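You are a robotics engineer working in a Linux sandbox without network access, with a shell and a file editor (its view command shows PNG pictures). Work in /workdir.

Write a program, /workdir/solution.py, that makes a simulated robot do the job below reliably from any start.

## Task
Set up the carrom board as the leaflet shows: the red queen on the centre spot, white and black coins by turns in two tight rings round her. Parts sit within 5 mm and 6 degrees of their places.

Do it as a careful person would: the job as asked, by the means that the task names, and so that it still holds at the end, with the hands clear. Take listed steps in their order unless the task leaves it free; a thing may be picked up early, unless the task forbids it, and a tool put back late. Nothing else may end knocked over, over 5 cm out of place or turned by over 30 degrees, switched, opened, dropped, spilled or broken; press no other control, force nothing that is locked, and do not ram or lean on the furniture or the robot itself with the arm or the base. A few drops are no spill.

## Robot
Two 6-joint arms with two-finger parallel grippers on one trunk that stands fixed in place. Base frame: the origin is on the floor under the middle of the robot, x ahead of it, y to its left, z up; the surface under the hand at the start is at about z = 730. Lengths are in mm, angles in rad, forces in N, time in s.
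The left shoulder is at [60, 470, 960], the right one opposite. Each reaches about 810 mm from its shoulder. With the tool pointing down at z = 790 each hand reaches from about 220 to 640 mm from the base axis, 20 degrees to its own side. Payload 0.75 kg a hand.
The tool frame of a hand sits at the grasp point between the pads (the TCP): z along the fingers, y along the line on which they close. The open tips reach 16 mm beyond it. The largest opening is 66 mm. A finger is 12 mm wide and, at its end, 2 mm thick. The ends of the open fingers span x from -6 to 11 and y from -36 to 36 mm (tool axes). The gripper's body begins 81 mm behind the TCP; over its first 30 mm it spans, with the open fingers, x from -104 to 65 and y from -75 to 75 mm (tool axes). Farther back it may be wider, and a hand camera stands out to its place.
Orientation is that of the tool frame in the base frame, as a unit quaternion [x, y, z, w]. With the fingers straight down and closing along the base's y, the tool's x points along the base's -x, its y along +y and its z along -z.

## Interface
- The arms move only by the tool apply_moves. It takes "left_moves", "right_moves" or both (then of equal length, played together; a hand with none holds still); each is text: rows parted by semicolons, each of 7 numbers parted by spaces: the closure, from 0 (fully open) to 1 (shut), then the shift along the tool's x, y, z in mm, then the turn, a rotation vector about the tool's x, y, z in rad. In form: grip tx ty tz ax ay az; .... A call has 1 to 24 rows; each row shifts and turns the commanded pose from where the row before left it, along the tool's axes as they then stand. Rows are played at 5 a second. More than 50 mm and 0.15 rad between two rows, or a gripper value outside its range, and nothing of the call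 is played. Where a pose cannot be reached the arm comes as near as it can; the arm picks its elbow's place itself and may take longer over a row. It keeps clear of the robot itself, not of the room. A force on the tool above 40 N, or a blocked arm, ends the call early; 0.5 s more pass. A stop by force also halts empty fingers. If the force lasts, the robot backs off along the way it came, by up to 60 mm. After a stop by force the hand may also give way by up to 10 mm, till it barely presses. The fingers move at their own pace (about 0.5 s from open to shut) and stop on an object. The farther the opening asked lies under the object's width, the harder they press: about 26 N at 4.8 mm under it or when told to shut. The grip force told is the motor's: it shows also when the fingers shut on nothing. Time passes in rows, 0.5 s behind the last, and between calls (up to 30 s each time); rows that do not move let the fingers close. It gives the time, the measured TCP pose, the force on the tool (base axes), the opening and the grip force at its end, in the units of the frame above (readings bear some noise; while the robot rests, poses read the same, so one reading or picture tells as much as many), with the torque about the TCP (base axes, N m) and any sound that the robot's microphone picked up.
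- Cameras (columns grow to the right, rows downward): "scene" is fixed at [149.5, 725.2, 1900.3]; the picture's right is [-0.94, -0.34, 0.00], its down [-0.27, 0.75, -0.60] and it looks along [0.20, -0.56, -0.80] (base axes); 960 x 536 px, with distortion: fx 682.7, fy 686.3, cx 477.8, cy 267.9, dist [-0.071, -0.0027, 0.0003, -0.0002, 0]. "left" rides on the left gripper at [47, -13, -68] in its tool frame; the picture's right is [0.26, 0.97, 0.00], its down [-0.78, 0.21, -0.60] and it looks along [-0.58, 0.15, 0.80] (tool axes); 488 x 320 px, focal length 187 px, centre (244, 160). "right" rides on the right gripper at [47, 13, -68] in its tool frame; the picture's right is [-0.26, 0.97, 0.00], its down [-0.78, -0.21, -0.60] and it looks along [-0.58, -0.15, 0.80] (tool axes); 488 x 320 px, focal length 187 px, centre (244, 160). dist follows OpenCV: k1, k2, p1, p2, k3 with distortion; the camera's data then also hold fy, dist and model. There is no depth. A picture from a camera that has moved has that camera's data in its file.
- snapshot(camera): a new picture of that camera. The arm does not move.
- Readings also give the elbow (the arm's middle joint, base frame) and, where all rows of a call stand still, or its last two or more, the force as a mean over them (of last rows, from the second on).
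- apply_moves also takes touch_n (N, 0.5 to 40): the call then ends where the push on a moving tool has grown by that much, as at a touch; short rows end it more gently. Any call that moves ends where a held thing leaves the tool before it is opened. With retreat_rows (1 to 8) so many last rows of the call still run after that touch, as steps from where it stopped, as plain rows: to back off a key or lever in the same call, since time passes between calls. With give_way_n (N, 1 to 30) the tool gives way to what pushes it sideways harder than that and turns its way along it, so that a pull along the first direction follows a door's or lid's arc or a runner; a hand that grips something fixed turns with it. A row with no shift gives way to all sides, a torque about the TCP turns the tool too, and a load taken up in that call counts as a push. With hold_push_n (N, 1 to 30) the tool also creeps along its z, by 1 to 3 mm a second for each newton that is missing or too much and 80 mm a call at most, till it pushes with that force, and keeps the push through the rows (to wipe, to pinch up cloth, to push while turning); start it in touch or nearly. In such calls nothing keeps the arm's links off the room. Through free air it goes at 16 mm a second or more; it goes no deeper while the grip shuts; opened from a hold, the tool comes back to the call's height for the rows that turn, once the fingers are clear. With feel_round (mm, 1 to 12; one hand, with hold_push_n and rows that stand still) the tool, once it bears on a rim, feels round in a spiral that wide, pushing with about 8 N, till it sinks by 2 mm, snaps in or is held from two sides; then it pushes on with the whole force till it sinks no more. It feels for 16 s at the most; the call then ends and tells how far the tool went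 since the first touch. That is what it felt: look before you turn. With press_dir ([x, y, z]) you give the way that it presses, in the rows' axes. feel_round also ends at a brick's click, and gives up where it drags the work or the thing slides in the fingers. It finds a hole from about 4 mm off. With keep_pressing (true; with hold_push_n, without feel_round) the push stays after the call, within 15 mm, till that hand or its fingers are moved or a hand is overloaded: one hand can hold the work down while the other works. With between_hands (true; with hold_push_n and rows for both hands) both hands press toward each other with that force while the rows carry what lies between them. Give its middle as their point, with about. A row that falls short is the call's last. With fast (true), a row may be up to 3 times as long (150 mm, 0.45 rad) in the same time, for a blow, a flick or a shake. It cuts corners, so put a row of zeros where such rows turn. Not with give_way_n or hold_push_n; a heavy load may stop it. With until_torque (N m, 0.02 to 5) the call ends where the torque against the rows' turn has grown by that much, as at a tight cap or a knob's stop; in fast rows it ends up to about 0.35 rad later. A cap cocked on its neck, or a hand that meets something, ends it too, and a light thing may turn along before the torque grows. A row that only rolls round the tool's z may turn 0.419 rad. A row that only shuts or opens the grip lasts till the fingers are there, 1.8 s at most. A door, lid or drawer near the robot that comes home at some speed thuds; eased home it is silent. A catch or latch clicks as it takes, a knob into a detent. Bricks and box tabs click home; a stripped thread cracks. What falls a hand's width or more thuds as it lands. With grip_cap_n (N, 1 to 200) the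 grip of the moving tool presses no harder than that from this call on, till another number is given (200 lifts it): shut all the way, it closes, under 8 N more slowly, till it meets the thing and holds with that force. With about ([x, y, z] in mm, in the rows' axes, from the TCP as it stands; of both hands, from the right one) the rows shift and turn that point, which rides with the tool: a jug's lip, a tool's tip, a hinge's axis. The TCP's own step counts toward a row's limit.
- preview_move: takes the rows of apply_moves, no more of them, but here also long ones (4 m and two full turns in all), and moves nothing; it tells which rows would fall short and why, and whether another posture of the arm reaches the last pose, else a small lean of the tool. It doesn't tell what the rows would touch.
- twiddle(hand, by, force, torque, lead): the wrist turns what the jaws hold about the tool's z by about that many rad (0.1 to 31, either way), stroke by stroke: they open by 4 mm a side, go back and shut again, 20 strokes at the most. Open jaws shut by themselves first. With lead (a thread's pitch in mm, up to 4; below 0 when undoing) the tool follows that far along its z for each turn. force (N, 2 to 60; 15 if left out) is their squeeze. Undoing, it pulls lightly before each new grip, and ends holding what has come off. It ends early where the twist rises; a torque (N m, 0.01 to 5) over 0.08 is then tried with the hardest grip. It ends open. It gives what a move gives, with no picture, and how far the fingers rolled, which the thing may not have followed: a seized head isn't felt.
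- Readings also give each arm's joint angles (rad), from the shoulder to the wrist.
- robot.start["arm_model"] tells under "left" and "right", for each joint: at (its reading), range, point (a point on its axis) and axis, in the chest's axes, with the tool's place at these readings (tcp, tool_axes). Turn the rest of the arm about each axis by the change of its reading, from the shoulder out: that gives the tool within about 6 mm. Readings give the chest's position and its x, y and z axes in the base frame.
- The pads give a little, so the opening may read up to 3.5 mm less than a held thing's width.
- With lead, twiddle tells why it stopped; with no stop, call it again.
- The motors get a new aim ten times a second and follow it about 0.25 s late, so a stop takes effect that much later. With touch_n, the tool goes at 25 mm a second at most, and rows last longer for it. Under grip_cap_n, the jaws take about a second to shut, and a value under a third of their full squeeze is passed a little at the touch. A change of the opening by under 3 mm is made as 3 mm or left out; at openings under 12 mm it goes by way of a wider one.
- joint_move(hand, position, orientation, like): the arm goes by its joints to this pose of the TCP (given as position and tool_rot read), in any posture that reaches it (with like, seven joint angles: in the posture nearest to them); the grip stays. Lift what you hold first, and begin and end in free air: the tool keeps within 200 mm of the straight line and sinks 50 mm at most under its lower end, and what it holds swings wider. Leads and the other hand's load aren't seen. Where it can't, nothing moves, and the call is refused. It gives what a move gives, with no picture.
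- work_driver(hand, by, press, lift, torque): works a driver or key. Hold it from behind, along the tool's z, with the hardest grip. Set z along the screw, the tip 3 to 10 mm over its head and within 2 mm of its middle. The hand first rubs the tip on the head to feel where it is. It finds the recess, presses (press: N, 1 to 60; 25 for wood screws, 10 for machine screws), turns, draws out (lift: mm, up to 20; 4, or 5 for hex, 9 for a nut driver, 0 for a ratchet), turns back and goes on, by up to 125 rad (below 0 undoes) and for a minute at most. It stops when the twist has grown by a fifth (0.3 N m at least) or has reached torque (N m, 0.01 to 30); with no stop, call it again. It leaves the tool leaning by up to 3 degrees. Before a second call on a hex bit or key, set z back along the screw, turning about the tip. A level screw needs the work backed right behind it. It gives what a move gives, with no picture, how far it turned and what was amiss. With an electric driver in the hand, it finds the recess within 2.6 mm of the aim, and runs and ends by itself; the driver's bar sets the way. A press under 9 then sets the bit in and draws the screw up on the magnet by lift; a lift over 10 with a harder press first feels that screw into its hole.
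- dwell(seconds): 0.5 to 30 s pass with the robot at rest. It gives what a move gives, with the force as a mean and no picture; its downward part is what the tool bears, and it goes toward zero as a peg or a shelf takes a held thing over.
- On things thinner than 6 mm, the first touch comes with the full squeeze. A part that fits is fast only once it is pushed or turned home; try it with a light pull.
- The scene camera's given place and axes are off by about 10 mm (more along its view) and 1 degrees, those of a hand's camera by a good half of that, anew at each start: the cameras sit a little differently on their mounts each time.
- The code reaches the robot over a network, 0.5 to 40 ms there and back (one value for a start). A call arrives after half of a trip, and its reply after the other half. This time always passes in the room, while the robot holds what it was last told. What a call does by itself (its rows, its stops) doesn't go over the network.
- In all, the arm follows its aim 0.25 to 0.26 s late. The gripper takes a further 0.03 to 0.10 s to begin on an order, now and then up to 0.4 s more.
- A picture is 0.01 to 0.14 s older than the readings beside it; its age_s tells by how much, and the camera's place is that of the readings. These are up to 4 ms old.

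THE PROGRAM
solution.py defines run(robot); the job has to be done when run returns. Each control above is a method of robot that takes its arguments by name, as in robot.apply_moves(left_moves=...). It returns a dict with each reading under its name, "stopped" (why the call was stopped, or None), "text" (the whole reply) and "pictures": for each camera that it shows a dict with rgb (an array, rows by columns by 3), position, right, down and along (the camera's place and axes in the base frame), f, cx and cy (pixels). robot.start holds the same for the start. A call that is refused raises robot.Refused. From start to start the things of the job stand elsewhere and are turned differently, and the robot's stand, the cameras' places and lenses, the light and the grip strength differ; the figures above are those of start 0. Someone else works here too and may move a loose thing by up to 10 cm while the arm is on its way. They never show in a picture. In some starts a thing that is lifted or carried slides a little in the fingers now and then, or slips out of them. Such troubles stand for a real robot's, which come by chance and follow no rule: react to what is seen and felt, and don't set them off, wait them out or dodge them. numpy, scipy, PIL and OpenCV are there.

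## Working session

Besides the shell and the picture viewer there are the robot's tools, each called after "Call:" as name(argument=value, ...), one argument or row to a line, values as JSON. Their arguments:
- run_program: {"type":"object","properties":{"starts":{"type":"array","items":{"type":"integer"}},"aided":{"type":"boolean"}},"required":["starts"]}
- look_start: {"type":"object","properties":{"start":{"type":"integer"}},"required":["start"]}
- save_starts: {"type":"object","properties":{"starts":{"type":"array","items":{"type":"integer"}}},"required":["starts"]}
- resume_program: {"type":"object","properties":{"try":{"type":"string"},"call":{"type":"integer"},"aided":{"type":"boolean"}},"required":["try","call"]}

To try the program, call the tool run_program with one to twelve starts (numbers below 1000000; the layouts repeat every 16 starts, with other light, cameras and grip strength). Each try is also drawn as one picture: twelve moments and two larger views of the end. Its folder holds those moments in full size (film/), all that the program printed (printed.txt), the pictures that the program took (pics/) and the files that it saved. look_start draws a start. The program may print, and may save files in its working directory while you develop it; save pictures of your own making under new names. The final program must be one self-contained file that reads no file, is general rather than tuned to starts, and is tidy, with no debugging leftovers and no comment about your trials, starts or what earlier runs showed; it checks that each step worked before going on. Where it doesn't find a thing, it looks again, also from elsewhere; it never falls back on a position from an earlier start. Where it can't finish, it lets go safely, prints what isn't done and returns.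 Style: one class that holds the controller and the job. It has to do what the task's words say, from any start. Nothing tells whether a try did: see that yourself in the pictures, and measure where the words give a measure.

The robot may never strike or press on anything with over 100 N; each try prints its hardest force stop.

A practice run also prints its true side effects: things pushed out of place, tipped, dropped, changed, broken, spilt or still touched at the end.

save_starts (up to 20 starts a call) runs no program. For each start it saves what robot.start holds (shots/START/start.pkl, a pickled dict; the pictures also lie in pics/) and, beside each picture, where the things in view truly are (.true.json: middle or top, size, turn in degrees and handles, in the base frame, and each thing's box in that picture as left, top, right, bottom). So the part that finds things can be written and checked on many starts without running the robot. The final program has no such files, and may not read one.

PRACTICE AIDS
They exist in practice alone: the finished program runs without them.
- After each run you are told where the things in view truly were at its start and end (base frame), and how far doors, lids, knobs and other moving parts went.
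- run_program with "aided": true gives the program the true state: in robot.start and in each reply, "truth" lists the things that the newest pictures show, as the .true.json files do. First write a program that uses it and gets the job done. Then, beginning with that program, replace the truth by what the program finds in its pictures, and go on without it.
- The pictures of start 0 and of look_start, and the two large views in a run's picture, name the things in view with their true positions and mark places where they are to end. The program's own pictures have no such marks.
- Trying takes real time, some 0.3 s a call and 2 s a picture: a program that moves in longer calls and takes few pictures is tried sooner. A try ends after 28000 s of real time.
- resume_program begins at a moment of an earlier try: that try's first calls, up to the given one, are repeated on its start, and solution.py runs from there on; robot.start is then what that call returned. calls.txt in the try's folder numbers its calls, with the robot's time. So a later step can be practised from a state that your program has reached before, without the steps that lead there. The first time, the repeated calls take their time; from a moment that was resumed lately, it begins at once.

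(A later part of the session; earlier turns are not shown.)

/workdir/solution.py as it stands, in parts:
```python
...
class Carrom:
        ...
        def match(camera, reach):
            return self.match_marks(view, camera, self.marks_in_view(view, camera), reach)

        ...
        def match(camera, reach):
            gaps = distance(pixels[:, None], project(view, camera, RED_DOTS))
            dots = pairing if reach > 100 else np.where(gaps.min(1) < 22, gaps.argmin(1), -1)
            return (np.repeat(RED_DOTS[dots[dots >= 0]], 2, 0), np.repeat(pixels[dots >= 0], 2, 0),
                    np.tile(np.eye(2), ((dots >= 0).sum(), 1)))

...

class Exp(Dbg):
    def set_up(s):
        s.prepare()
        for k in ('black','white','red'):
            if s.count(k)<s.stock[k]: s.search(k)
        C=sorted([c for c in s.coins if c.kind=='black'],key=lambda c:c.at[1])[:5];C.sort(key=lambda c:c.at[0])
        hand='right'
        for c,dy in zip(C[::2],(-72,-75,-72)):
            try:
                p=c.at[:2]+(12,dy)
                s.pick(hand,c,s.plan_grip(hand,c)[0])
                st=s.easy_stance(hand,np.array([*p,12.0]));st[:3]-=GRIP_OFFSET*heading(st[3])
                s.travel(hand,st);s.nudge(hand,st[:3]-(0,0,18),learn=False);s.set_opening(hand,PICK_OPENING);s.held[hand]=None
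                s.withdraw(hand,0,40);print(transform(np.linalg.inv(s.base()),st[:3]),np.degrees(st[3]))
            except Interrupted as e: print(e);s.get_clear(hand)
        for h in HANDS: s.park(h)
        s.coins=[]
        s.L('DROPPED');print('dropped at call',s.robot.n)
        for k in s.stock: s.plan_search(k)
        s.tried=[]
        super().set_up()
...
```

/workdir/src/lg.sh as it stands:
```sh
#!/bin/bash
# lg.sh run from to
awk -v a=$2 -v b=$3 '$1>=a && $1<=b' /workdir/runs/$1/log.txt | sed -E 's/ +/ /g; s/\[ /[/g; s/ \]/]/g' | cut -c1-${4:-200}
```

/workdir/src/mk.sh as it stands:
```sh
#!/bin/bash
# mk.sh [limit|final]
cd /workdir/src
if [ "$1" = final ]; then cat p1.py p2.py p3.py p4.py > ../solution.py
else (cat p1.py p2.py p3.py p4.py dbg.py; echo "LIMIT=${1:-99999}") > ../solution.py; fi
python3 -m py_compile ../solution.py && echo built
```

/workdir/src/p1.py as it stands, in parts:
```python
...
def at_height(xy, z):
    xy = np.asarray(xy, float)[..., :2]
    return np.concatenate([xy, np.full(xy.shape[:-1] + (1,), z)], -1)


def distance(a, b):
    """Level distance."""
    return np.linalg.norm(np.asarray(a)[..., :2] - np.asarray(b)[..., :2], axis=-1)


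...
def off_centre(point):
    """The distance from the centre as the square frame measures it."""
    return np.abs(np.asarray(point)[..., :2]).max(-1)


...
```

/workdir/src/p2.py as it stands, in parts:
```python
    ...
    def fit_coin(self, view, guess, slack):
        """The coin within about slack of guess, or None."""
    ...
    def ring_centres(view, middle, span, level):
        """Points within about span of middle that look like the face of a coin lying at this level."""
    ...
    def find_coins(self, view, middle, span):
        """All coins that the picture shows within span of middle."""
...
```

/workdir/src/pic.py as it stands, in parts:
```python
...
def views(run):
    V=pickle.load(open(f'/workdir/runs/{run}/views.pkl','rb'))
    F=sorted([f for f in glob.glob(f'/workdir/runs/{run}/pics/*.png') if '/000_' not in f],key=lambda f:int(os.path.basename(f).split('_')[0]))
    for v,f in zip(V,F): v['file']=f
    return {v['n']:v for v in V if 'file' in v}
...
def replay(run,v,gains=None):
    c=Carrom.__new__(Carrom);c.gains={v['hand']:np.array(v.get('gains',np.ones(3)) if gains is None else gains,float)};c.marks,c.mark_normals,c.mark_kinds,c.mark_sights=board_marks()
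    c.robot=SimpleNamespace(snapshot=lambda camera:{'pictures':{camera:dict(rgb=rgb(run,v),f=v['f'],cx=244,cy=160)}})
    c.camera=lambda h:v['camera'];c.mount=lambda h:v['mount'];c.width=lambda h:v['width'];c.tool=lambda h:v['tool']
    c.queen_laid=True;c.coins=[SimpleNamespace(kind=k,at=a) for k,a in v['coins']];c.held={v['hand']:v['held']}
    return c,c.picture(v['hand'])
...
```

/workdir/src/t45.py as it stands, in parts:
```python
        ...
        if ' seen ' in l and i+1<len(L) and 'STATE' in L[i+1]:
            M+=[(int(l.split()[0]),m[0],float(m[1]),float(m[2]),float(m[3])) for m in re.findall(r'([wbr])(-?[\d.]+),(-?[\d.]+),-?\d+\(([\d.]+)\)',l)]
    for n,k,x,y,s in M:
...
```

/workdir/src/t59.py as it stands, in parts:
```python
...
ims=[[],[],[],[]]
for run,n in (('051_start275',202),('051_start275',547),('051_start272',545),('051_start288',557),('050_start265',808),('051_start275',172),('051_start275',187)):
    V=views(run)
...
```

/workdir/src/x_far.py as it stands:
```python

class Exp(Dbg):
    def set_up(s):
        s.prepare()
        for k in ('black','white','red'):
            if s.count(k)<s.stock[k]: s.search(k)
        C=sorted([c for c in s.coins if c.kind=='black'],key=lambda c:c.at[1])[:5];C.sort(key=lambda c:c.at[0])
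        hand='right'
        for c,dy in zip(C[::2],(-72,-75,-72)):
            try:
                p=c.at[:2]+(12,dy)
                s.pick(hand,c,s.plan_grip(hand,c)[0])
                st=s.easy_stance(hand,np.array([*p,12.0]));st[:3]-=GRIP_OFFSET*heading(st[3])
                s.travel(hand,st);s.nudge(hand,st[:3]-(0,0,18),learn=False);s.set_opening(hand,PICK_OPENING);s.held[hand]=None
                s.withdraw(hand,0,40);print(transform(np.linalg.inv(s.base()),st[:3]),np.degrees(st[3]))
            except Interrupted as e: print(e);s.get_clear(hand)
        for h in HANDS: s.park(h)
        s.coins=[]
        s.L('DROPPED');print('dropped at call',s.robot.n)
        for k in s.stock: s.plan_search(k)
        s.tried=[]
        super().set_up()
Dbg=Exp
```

View /workdir/tmp/a.png

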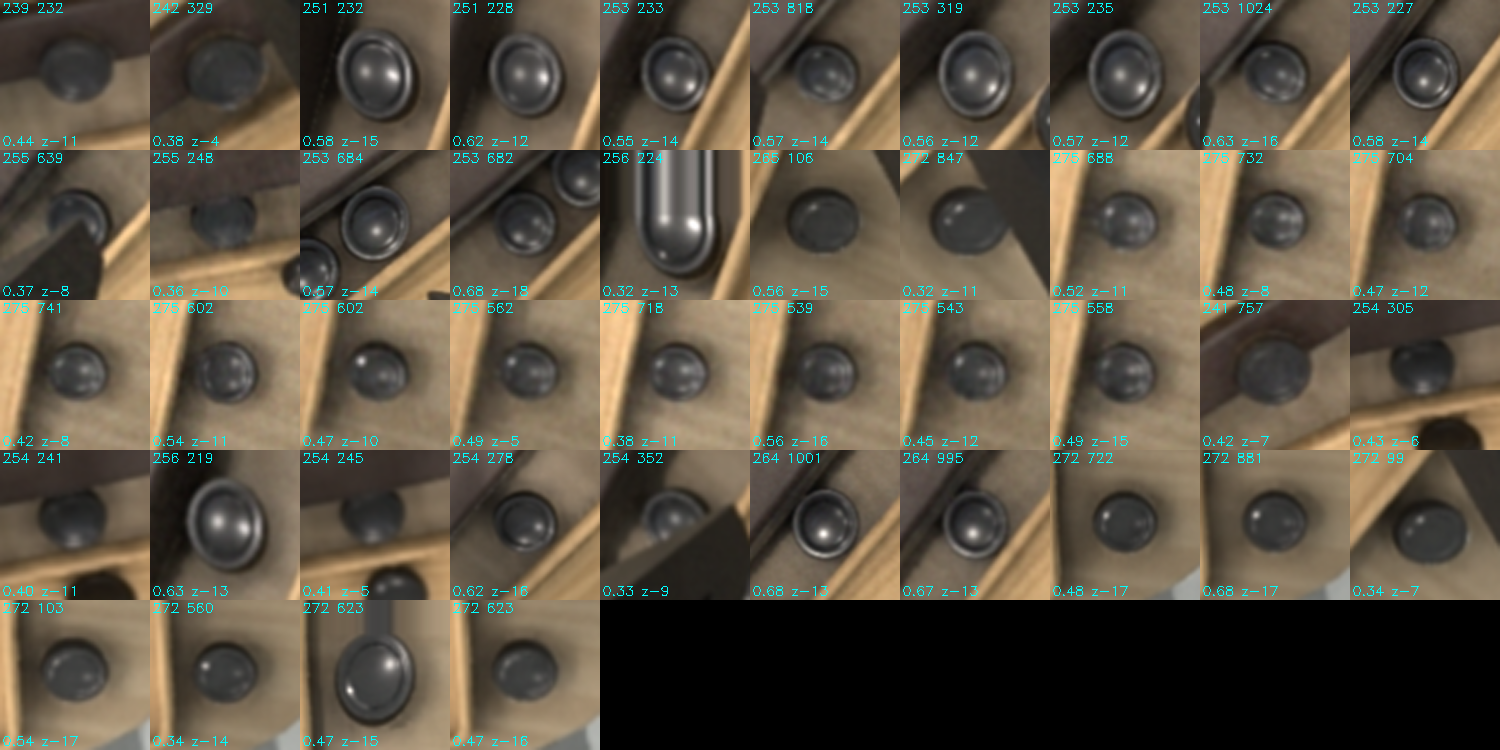

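```bash
cd /workdir/src && cat > t64.py <<'E'
import sys;sys.argv=['x']
from pic import *
rows=[]
for run in ('051_start275','051_start272','051_start288','050_start265','050_start274','050_start269','051_start271','048_start253','048_start264','048_start256','048_start254'):
    V=views(run)
    for n,v in V.items():
        if 'refit' not in v: continue
        kind,at,_=v['refit']
        if off_centre(at)<250 or not(at[2]<-12 or (kind=='black' and at[1]<-455)): continue
        c,view=replay(run,v)
        best=lambda F:max([f for f in F if f and f.kind==kind],key=lambda f:f.support,default=None)
        F=c.find_coins(view,at,14)+[c.fit_coin(view,at,2.0)]
        G=[c.fit_coin(view,at_height(f,-14.0),2.0) for f in c.ring_centres(view,at,14,-14.0) if distance(f,at)<14]
        a,b=best(F),best(F+G)
        rows.append([kind=='black',a.support if a else 0,a.at[2] if a else 0,b.support if b else 0,b.at[2] if b else 0,distance(a.at,b.at) if a and b else 0])
r=np.array(rows);print(len(r))
for k in (1,0):
    q=r[r[:,0]==k];print('black' if k else 'other',len(q),'none',(q[:,1]==0).sum(),(q[:,3]==0).sum(),'sup<.55',(q[:,1]<.55).sum(),(q[:,3]<.55).sum(),'z>-11',(q[:,2]>-11).sum(),(q[:,4]>-11).sum(),'moved>1.5',(q[:,5]>1.5).sum())
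E
python3 t64.py
```

```text
324
black 267 none 2 1 sup<.55 36 20 z>-11 59 45 moved>1.5 4
other 57 none 0 0 sup<.55 0 0 z>-11 13 13 moved>1.5 0
```

```bash
cd /workdir/src && ./mk.sh 2500 && cat x_far.py >> ../solution.py && python3 -m py_compile ../solution.py
```

```text
built
```

Call:
run_program(
  starts=[275,272,288,276],
)

```text
start 275: the program ran to its end; ended at 988 s after 775 calls; force stops 0; side effects: none; picture: runs/052_start275/film.png
truly, at the start (base frame, mm): carrom board middle [538.0, -97.0, 744.0], turned -90.0 degrees; red queen middle [550.0, 295.0, 740.0], turned -3.0 degrees; white carrom coin middle [345.0, 243.0, 740.0], turned -3.0 degrees; white carrom coin middle [396.0, 244.0, 740.0], turned -3.0 degrees; white carrom coin middle [449.0, 240.0, 740.0], turned -3.0 degrees; white carrom coin middle [496.0, 240.0, 740.0], turned -3.0 degrees; white carrom coin middle [549.0, 234.0, 740.0], turned -3.0 degrees; white carrom coin middle [350.0, 304.0, 740.0], turned -3.0 degrees; white carrom coin middle [402.0, 301.0, 740.0], turned -3.0 degrees; white carrom coin middle [450.0, 297.0, 740.0], turned -3.0 degrees; white carrom coin middle [501.0, 297.0, 740.0], turned -3.0 degrees; black carrom coin middle [327.0, -482.0, 740.0], turned -1.0 degrees; black carrom coin middle [381.0, -481.0, 740.0], turned -1.0 degrees; black carrom coin middle [431.0, -481.0, 740.0], turned -1.0 degrees; black carrom coin middle [479.0, -480.0, 740.0], turned -1.0 degrees; black carrom coin middle [529.0, -483.0, 740.0], turned -1.0 degrees
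truly, at the end (base frame, mm): carrom board middle [539.0, -96.0, 744.0], turned -90.0 degrees; red queen middle [539.0, -97.0, 748.0], turned -40.0 degrees; white carrom coin middle [478.0, -97.0, 748.0], turned -8.0 degrees; white carrom coin middle [524.0, -70.0, 748.0], turned -15.0 degrees; white carrom coin middle [602.0, -97.0, 748.0], turned -23.0 degrees; white carrom coin middle [509.0, -149.0, 748.0], turned -38.0 degrees; white carrom coin middle [570.0, -42.0, 748.0], turned -43.0 degrees; white carrom coin middle [524.0, -124.0, 748.0], turned -11.0 degrees; white carrom coin middle [571.0, -96.0, 748.0], turned -7.0 degrees; white carrom coin middle [509.0, -42.0, 748.0], turned -38.0 degrees; white carrom coin middle [571.0, -149.0, 748.0], turned -40.0 degrees; black carrom coin middle [541.0, -149.0, 748.0], turned 2.0 degrees; black carrom coin middle [494.0, -122.0, 748.0], turned 6.0 degrees; black carrom coin middle [555.0, -122.0, 748.0], turned 9.0 degrees; black carrom coin middle [554.0, -69.0, 748.0], turned 23.0 degrees; black carrom coin middle [586.0, -69.0, 748.0], turned 10.0 degrees
[ 329.7 -561.   755.3] 32.74569674395834
[ 435.9 -563.7  755.3] 31.14239713749924
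a black coin is no longer where it was seen
dropped at call 94
Beginning anew: the fingers missed a black coin.
The board is set up; no coin is more than 2.3 mm off.
calls 775 real 571 err w1.1 b1.0 b0.9 b0.4 w2.3 w2.0 w1.5 w0.3 r0.3 b0.8 b0.6 b0.9 b0.4 w0.7 w0.6 w0.1 b1.7 b1.7 w0.4 | search52 search58 search94 search104 recover698 5

start 272: the program ran to its end; ended at 940 s after 734 calls; force stops 0; side effects: none; picture: runs/052_start272/film.png
truly, at the start (base frame, mm): carrom board middle [539.0, -110.0, 744.0], turned -90.0 degrees; red queen middle [526.0, 281.0, 740.0], turned -3.0 degrees; white carrom coin middle [322.0, 228.0, 740.0], turned -3.0 degrees; white carrom coin middle [372.0, 230.0, 740.0], turned -3.0 degrees; white carrom coin middle [425.0, 226.0, 740.0], turned -3.0 degrees; white carrom coin middle [472.0, 226.0, 740.0], turned -3.0 degrees; white carrom coin middle [526.0, 220.0, 740.0], turned -3.0 degrees; white carrom coin middle [326.0, 289.0, 740.0], turned -3.0 degrees; white carrom coin middle [378.0, 287.0, 740.0], turned -3.0 degrees; white carrom coin middle [426.0, 283.0, 740.0], turned -3.0 degrees; white carrom coin middle [477.0, 283.0, 740.0], turned -3.0 degrees; black carrom coin middle [331.0, -532.0, 740.0], turned 6.0 degrees; black carrom coin middle [384.0, -524.0, 740.0], turned 6.0 degrees; black carrom coin middle [434.0, -518.0, 740.0], turned 6.0 degrees; black carrom coin middle [482.0, -511.0, 740.0], turned 6.0 degrees; black carrom coin middle [531.0, -507.0, 740.0], turned 6.0 degrees
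truly, at the end (base frame, mm): carrom board middle [540.0, -109.0, 744.0], turned -90.0 degrees; red queen middle [540.0, -110.0, 748.0], turned -43.0 degrees; white carrom coin middle [510.0, -163.0, 748.0], turned -8.0 degrees; white carrom coin middle [480.0, -109.0, 748.0], turned -17.0 degrees; white carrom coin middle [525.0, -84.0, 748.0], turned -25.0 degrees; white carrom coin middle [510.0, -56.0, 748.0], turned -49.0 degrees; white carrom coin middle [571.0, -56.0, 748.0], turned -43.0 degrees; white carrom coin middle [571.0, -162.0, 748.0], turned -8.0 degrees; white carrom coin middle [525.0, -136.0, 748.0], turned -19.0 degrees; white carrom coin middle [571.0, -109.0, 748.0], turned -40.0 degrees; white carrom coin middle [601.0, -109.0, 748.0], turned -40.0 degrees; black carrom coin middle [540.0, -162.0, 748.0], turned 33.0 degrees; black carrom coin middle [494.0, -82.0, 748.0], turned 22.0 degrees; black carrom coin middle [586.0, -135.0, 748.0], turned 22.0 degrees; black carrom coin middle [540.0, -55.0, 748.0], turned 25.0 degrees; black carrom coin middle [586.0, -82.0, 748.0], turned 32.0 degrees
[ 323.5 -610.5  755.8] 8.594366926962348
[ 429.  -599.8  755.8] 9.388067744388783
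a black coin is no longer where it was seen
dropped at call 87
The board is set up; no coin is more than 1.5 mm off.
calls 734 real 534 err w0.7 b0.6 b1.1 b0.2 w0.4 w0.9 w0.7 w0.5 r0.5 b0.5 b1.3 b0.1 b1.4 w0.5 w1.0 w0.8 b1.1 b1.5 w0.4 | search52 search54 search87 search97 4

start 288: the program ran to its end; ended at 983 s after 767 calls; force stops 0; side effects: none; picture: runs/052_start288/film.png
truly, at the start (base frame, mm): carrom board middle [539.0, -110.0, 744.0], turned -90.0 degrees; red queen middle [526.0, 281.0, 740.0], turned -3.0 degrees; white carrom coin middle [322.0, 228.0, 740.0], turned -3.0 degrees; white carrom coin middle [372.0, 230.0, 740.0], turned -3.0 degrees; white carrom coin middle [425.0, 226.0, 740.0], turned -3.0 degrees; white carrom coin middle [472.0, 226.0, 740.0], turned -3.0 degrees; white carrom coin middle [526.0, 220.0, 740.0], turned -3.0 degrees; white carrom coin middle [326.0, 289.0, 740.0], turned -3.0 degrees; white carrom coin middle [378.0, 287.0, 740.0], turned -3.0 degrees; white carrom coin middle [426.0, 283.0, 740.0], turned -3.0 degrees; white carrom coin middle [477.0, 283.0, 740.0], turned -3.0 degrees; black carrom coin middle [331.0, -532.0, 740.0], turned 6.0 degrees; black carrom coin middle [384.0, -524.0, 740.0], turned 6.0 degrees; black carrom coin middle [434.0, -518.0, 740.0], turned 6.0 degrees; black carrom coin middle [482.0, -511.0, 740.0], turned 6.0 degrees; black carrom coin middle [531.0, -507.0, 740.0], turned 6.0 degrees
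truly, at the end (base frame, mm): carrom board middle [540.0, -109.0, 744.0], turned -90.0 degrees; red queen middle [540.0, -109.0, 748.0], turned -44.0 degrees; white carrom coin middle [511.0, -163.0, 748.0], turned -5.0 degrees; white carrom coin middle [478.0, -110.0, 748.0], turned -15.0 degrees; white carrom coin middle [572.0, -110.0, 748.0], turned -24.0 degrees; white carrom coin middle [508.0, -56.0, 748.0], turned -44.0 degrees; white carrom coin middle [571.0, -56.0, 748.0], turned -42.0 degrees; white carrom coin middle [571.0, -163.0, 748.0], turned -9.0 degrees; white carrom coin middle [525.0, -136.0, 748.0], turned -13.0 degrees; white carrom coin middle [526.0, -83.0, 748.0], turned -39.0 degrees; white carrom coin middle [602.0, -109.0, 748.0], turned -39.0 degrees; black carrom coin middle [541.0, -163.0, 748.0], turned 18.0 degrees; black carrom coin middle [510.0, -109.0, 748.0], turned 21.0 degrees; black carrom coin middle [588.0, -135.0, 748.0], turned 25.0 degrees; black carrom coin middle [539.0, -56.0, 748.0], turned 24.0 degrees; black carrom coin middle [586.0, -82.0, 748.0], turned 32.0 degrees
[ 324.8 -609.6  755.5] 8.594366926962348
[ 430.4 -599.8  755.5] 9.325333490801627
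[ 530.4 -587.1  755.5] 17.064579893050016
dropped at call 99
Beginning anew: a black coin is no longer where it was seen.
The board is set up; no coin is more than 1.7 mm off.
calls 767 real 572 err w0.3 b0.9 b0.6 b0.9 w0.8 w1.2 w1.2 w1.1 r0.6 b1.5 b1.2 b1.1 b1.3 w0.6 w0.9 w0.7 b1.7 b1.1 w1.7 | search52 search54 search99 search109 recover687 5

start 276: the program ran to its end; ended at 1416 s after 1098 calls; force stops 7, the hardest at 45 N; side effects: none; picture: runs/052_start276/film.png
truly, at the start (base frame, mm): carrom board middle [538.0, -97.0, 744.0], turned -90.0 degrees; red queen middle [530.0, 299.0, 740.0], turned -5.0 degrees; white carrom coin middle [324.0, 254.0, 740.0], turned -5.0 degrees; white carrom coin middle [374.0, 254.0, 740.0], turned -5.0 degrees; white carrom coin middle [427.0, 248.0, 740.0], turned -5.0 degrees; white carrom coin middle [474.0, 246.0, 740.0], turned -5.0 degrees; white carrom coin middle [527.0, 238.0, 740.0], turned -5.0 degrees; white carrom coin middle [330.0, 315.0, 740.0], turned -5.0 degrees; white carrom coin middle [382.0, 311.0, 740.0], turned -5.0 degrees; white carrom coin middle [430.0, 305.0, 740.0], turned -5.0 degrees; white carrom coin middle [481.0, 303.0, 740.0], turned -5.0 degrees; black carrom coin middle [341.0, -538.0, 740.0], turned 9.0 degrees; black carrom coin middle [395.0, -528.0, 740.0], turned 9.0 degrees; black carrom coin middle [444.0, -520.0, 740.0], turned 9.0 degrees; black carrom coin middle [491.0, -510.0, 740.0], turned 9.0 degrees; black carrom coin middle [540.0, -504.0, 740.0], turned 9.0 degrees
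truly, at the end (base frame, mm): carrom board middle [539.0, -96.0, 744.0], turned -90.0 degrees; red queen middle [538.0, -97.0, 748.0], turned -44.0 degrees; white carrom coin middle [325.0, 254.0, 740.0], turned -6.0 degrees; white carrom coin middle [376.0, 253.0, 740.0], turned -6.0 degrees; white carrom coin middle [523.0, -69.0, 748.0], turned -24.0 degrees; white carrom coin middle [509.0, -43.0, 748.0], turned -45.0 degrees; white carrom coin middle [571.0, -43.0, 748.0], turned -41.0 degrees; white carrom coin middle [383.0, 310.0, 740.0], turned -6.0 degrees; white carrom coin middle [569.0, -97.0, 748.0], turned -39.0 degrees; white carrom coin middle [601.0, -96.0, 748.0], turned -37.0 degrees; black carrom coin middle [359.0, -626.0, 734.0], turned -30.0 degrees; black carrom coin middle [554.0, -70.0, 748.0], turned 22.0 degrees; black carrom coin middle [585.0, -70.0, 748.0], turned 38.0 degrees; black carrom coin middle [492.0, -69.0, 748.0], turned 12.0 degrees; black carrom coin middle [586.0, -122.0, 748.0], turned 15.0 degrees; black carrom coin middle [539.0, -43.0, 748.0], turned 14.0 degrees
s did not get down round a black coin.
Beginning anew: the fingers missed a black coin.
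Beginning anew: a black coin is no longer where it was seen.
Beginning anew: the fingers missed a black coin.
Beginning anew: the fingers missed a black coin.
Beginning anew: the fingers missed a black coin.
Beginning anew: the fingers missed a black coin.
Beginning anew: the fingers missed a black coin.
Beginning anew: the right arm: stopped in row 24 (right hand): the force on the tool passed its limit at 40 N (the readings are from after the stop); the commanded pose is now the measured one.
Beginning anew: the right arm: stopped in row 24 (right hand): the force on the tool passed its limit at 40 N (the readings are from after the stop); the commanded pose is now the measured one.
Beginning anew: the right arm: stopped in row 24 (right hand): the force on the tool passed its limit at 40 N (the readings are from after the stop); the commanded pose is now the measured one.
Beginning anew: the right arm: stopped in row 24 (right hand): the force on the tool passed its limit at 41 N (the readings are from after the stop); the commanded pose is now the measured one.
Beginning anew: the right arm: stopped in row 24 (right hand): the force on the tool passed its limit at 40 N (the readings are from after the stop); the commanded pose is now the measured one.
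Beginning anew: the right arm: stopped in row 24 (right hand): the force on the tool passed its limit at 45 N (the readings are from after the stop); the commanded pose is now the measured one.
Beginning anew: the right arm: stopped in row 3 (right hand): the force on the tool passed its limit at 41 N (the readings are from after the stop); the commanded pose is now the measured one.
Giving up: the arms keep running into something.
Not done: the black coin at [ 15. -27.] mm from the centre spot.
Not done: the white coin at [-15. -27.] mm from the centre spot.
Not done: the white coin at [-62.   0.] mm from the centre spot.
Not done: the white coin at [ 31. -53.] mm from the centre spot.
Not done: the black coin at [-46. -27.] mm from the centre spot.
Not done: the black coin at [ -0. -53.] mm from the centre spot.
Not done: the white coin at [-31. -53.] mm from the centre spot.
calls 1098 real 782 err w1.0 b0.6 b0.7 b0.4 w1.1 w0.9 w0.2 w1.2 r0.9 b1.7 b1.2 b1.6 - - - - - - - | search52 search54 search99 search119 recover178 recover546 recover559 recover571 search576 recover590 recover598 recover614 search619 drag703 30
```

```bash
cd /workdir/src && cat > t65.py <<'E'
import re,glob,numpy as np
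np.set_printoptions(precision=0,suppress=True)
seen=set()
for f in sorted(glob.glob('/workdir/runs/*/log.txt')):
    run=f.split('/')[-2]
    sol=open(f.replace('log.txt','solution.py')).read()
    if 'class Exp' in sol and 'shove' not in sol or run<'024': continue
    L=open(f).read().split('\n');last=None;out=[];slip=False
    for i,l in enumerate(L):
        m=re.match(r'(\d+) PICK (\w+) (\w+) \[(.*?)\]',l)
        if m: last=(int(m[1]),m[3],np.array(m[4].split(),float));phase='pick'
        elif ' opening ' in l and last and ' 0.0 ' in l: phase='held'
        elif 'LAY' in l or 'ASIDE' in l: phase='held'
        if 'RECOVER' in l and last and phase=='pick' and 'STOP' not in L[i-1] and 'look' in L[i-1]:
            known=[]
            for k in L[:i]:
                if ' seen ' in k: known+=[np.array(x,float) for x in re.findall(last[1][0]+r'(-?[\d.]+),(-?[\d.]+),',k)]
            for k in L[i:i+60]:
                if ' seen ' in k:
                    new=[np.array(x,float) for x in re.findall(last[1][0]+r'(-?[\d.]+),(-?[\d.]+),(-?\d+)',k)]
                    new=[p for p in new if min(np.linalg.norm(p[:2]-q) for q in known)>12 and np.linalg.norm(p[:2])>80]
                    if new: out.append('%s %s->%s'%(last[1][0],last[2][:2],new[0]));break
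            last=None
    if out: print(run,*out[:2],sep=' | ')
E
python3 t65.py | head -40
```

```text
024_start43 | w [-149.  423.]->[-86. 379.  -8.]
024_start46 | b [ -59. -402.]->[ -37. -345.   -6.]
024_start54 | w [-77. 330.]->[-29. 311.  -5.]
030_start153 | w [-70. 429.]->[-16. 365. -12.]
030_start163 | w [-85. 338.]->[-25. 334. -10.]
030_start197 | w [   1. -425.]->[-172. -158.   -0.] | w [-172. -158.]->[-284.   -8.   -8.]
030_start57 | b [-183. -420.]->[-206. -361.  -18.]
032_start153 | b [  14. -387.]->[  11. -332.   -7.]
033_start202 | b [-157. -427.]->[ -95. -369.  -10.]
033_start214 | b [  11. -400.]->[  11. -337.  -12.]
033_start217 | b [  14. -387.]->[ -84. -354.  -12.]
035_start209 | w [-152.  366.]->[-109.  402.   -9.]
035_start210 | b [ -57. -385.]->[  -0. -343.  -11.]
035_start212 | w [-104.  348.]->[-61. 331.  -7.]
035_start213 | b [-166. -329.]->[ -72. -345.  -13.]
036_start212 | b [-158. -372.]->[ -92. -357.   -8.]
036_start219 | w [-102.  414.]->[-39. 384.  -9.]
036_start224 | b [-108. -410.]->[ -24. -351.  -14.]
036_start226 | w [-42. 323.]->[-51. 391.  -7.]
036_start230 | w [-136.   93.]->[-135.   92.    0.] | r [ 23. 392.]->[-61. 396. -15.]
044_start278 | w [-17. 333.]->[ 42. 342.  -9.]
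```

```bash
cd /workdir/src && head -6 /workdir/runs/052_start276/printed.txt | cut -c1-100; ./lg.sh 052_start276 534 615 130 | grep "PICK\|coin \|opening\|RECOVER\|look 0" | awk '{ if ($2=="look") {h=$0; sub(/corr.*/,"",h)} else if ($2=="coin") print h, $0; else print }' | cut -c1-140 | head -60
```

```text
[ 345.6 -614.5  755.4] 8.594366926962348
[ 449.2 -600.9  755.4] 8.594366926962348
[ 548.7 -582.5  755.4] 17.382478779858012
dropped at call 99
Beginning anew: the fingers missed a black coin.
Beginning anew: the fingers did not get down round a black coin.
 535 coin [-31. 0.9 0.] rel [25.1 0.2 0.2] sup 0.68
538 PICK right black [-78.8 -499.8 -13.3] [8.6 18.9] t 673.2 390
541 look 0 heel [-94.7 -502.8 17.7] [8. 21.1]  541 coin [-79.7 -500.1 -10.3] rel [15.2 0.6 -27.9] sup 0.34
543 look 0 heel [-87.1 -502.6 3.1] [8.4 20.1]  543 coin [-79.5 -499.7 -10.1] rel [7.9 1.8 -13.2] sup 0.41
545 look 0 heel [-81.8 -502.3 -4.4] [8.6 19.7]  545 coin [-78.9 -499.9 -11.] rel [3.3 1.9 -6.5] sup 0.40
546 RECOVER
551 PICK right black [-181.8 -512.7 -8.1] [8.6 18.9] t 692.1 399
554 look 0 heel [-197.8 -516.5 23.4] [7. 21.8]  554 coin [-181.8 -512.7 -8.1] rel [16.4 1.9 -31.5] sup 0.00
556 look 0 heel [-190. -516.1 6.2] [7.9 20.1]  556 coin [-185.4 -512.2 -11.9] rel [5.1 3.2 -18.] sup 0.45
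558 look 0 heel [-185.8 -516.2 -5.3] [8.6 19.5]  558 coin [-184.7 -512.2 -12.7] rel [1.7 3.8 -7.4] sup 0.47
559 RECOVER
564 PICK right black [12.9 -478.7 -21.3] [19.8 18.9] t 713.7 410
566 look 0 heel [-2.9 -484.2 7.9] [18.8 20.2]  566 coin [12.1 -480.8 -20.9] rel [15.3 -1.6 -28.8] sup 0.68
568 look 0 heel [7.1 -484.1 -3.9] [19.4 20.1]  568 coin [11.8 -479.4 -20.9] rel [6. 2.9 -17.1] sup 0.38
570 look 0 heel [14.4 -485.4 -4.6] [19.5 20.4]  570 coin [11.3 -479.7 -22.4] rel [-1. 6.4 -17.8] sup 0.35
571 RECOVER
580 PICK right black [-80.7 -496.3 -8.] [9.7 18.9] up t 737.6 423
582 look 0 heel [-119.3 -503.8 37.2] [7. 21.3]  582 coin [-83.2 -503.7 -8.] rel [35.9 -4.3 -45.2] sup 0.00
589 opening r 0.0 0.0 24.5
590 opening r 44.0 43.5 0.0
590 RECOVER
595 PICK right black [-181.3 -512.4 -9.8] [8.6 18.9] t 755.7 432
598 RECOVER
604 PICK right black [-83.2 -503.7 -8.] [-1.2 18.9] up t 774.2 441
606 look 0 heel [-122.1 -502.7 38.7] [-3.1 21.5]  606 coin [-82.9 -503.7 -8.] rel [39.2 1.1 -46.7] sup 0.00
613 opening r 0.0 0.0 25.0
614 opening r 44.0 44.1 0.2
614 RECOVER
```

```bash
cd /workdir/src && cat mk.sh && ./mk.sh final && wc -l ../solution.py && awk 'length>120{print FILENAME": "FNR": "length}' ../solution.py; grep -n -i -E "debug|dbg|truth|trial|start [0-9]|pickle|open\(|imwrite|TODO" ../solution.py; python3 -c "import ast;ast.parse(open('/workdir/solution.py').read())"; ls /workdir
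```

```text
#!/bin/bash
# mk.sh [limit|final]
cd /workdir/src
if [ "$1" = final ]; then cat p1.py p2.py p3.py p4.py > ../solution.py
else (cat p1.py p2.py p3.py p4.py dbg.py; echo "LIMIT=${1:-99999}") > ../solution.py; fi
python3 -m py_compile ../solution.py && echo built
built
1557 ../solution.py
__pycache__
dev
pics
runs
shots
solution.py
src
start0
tmp
```

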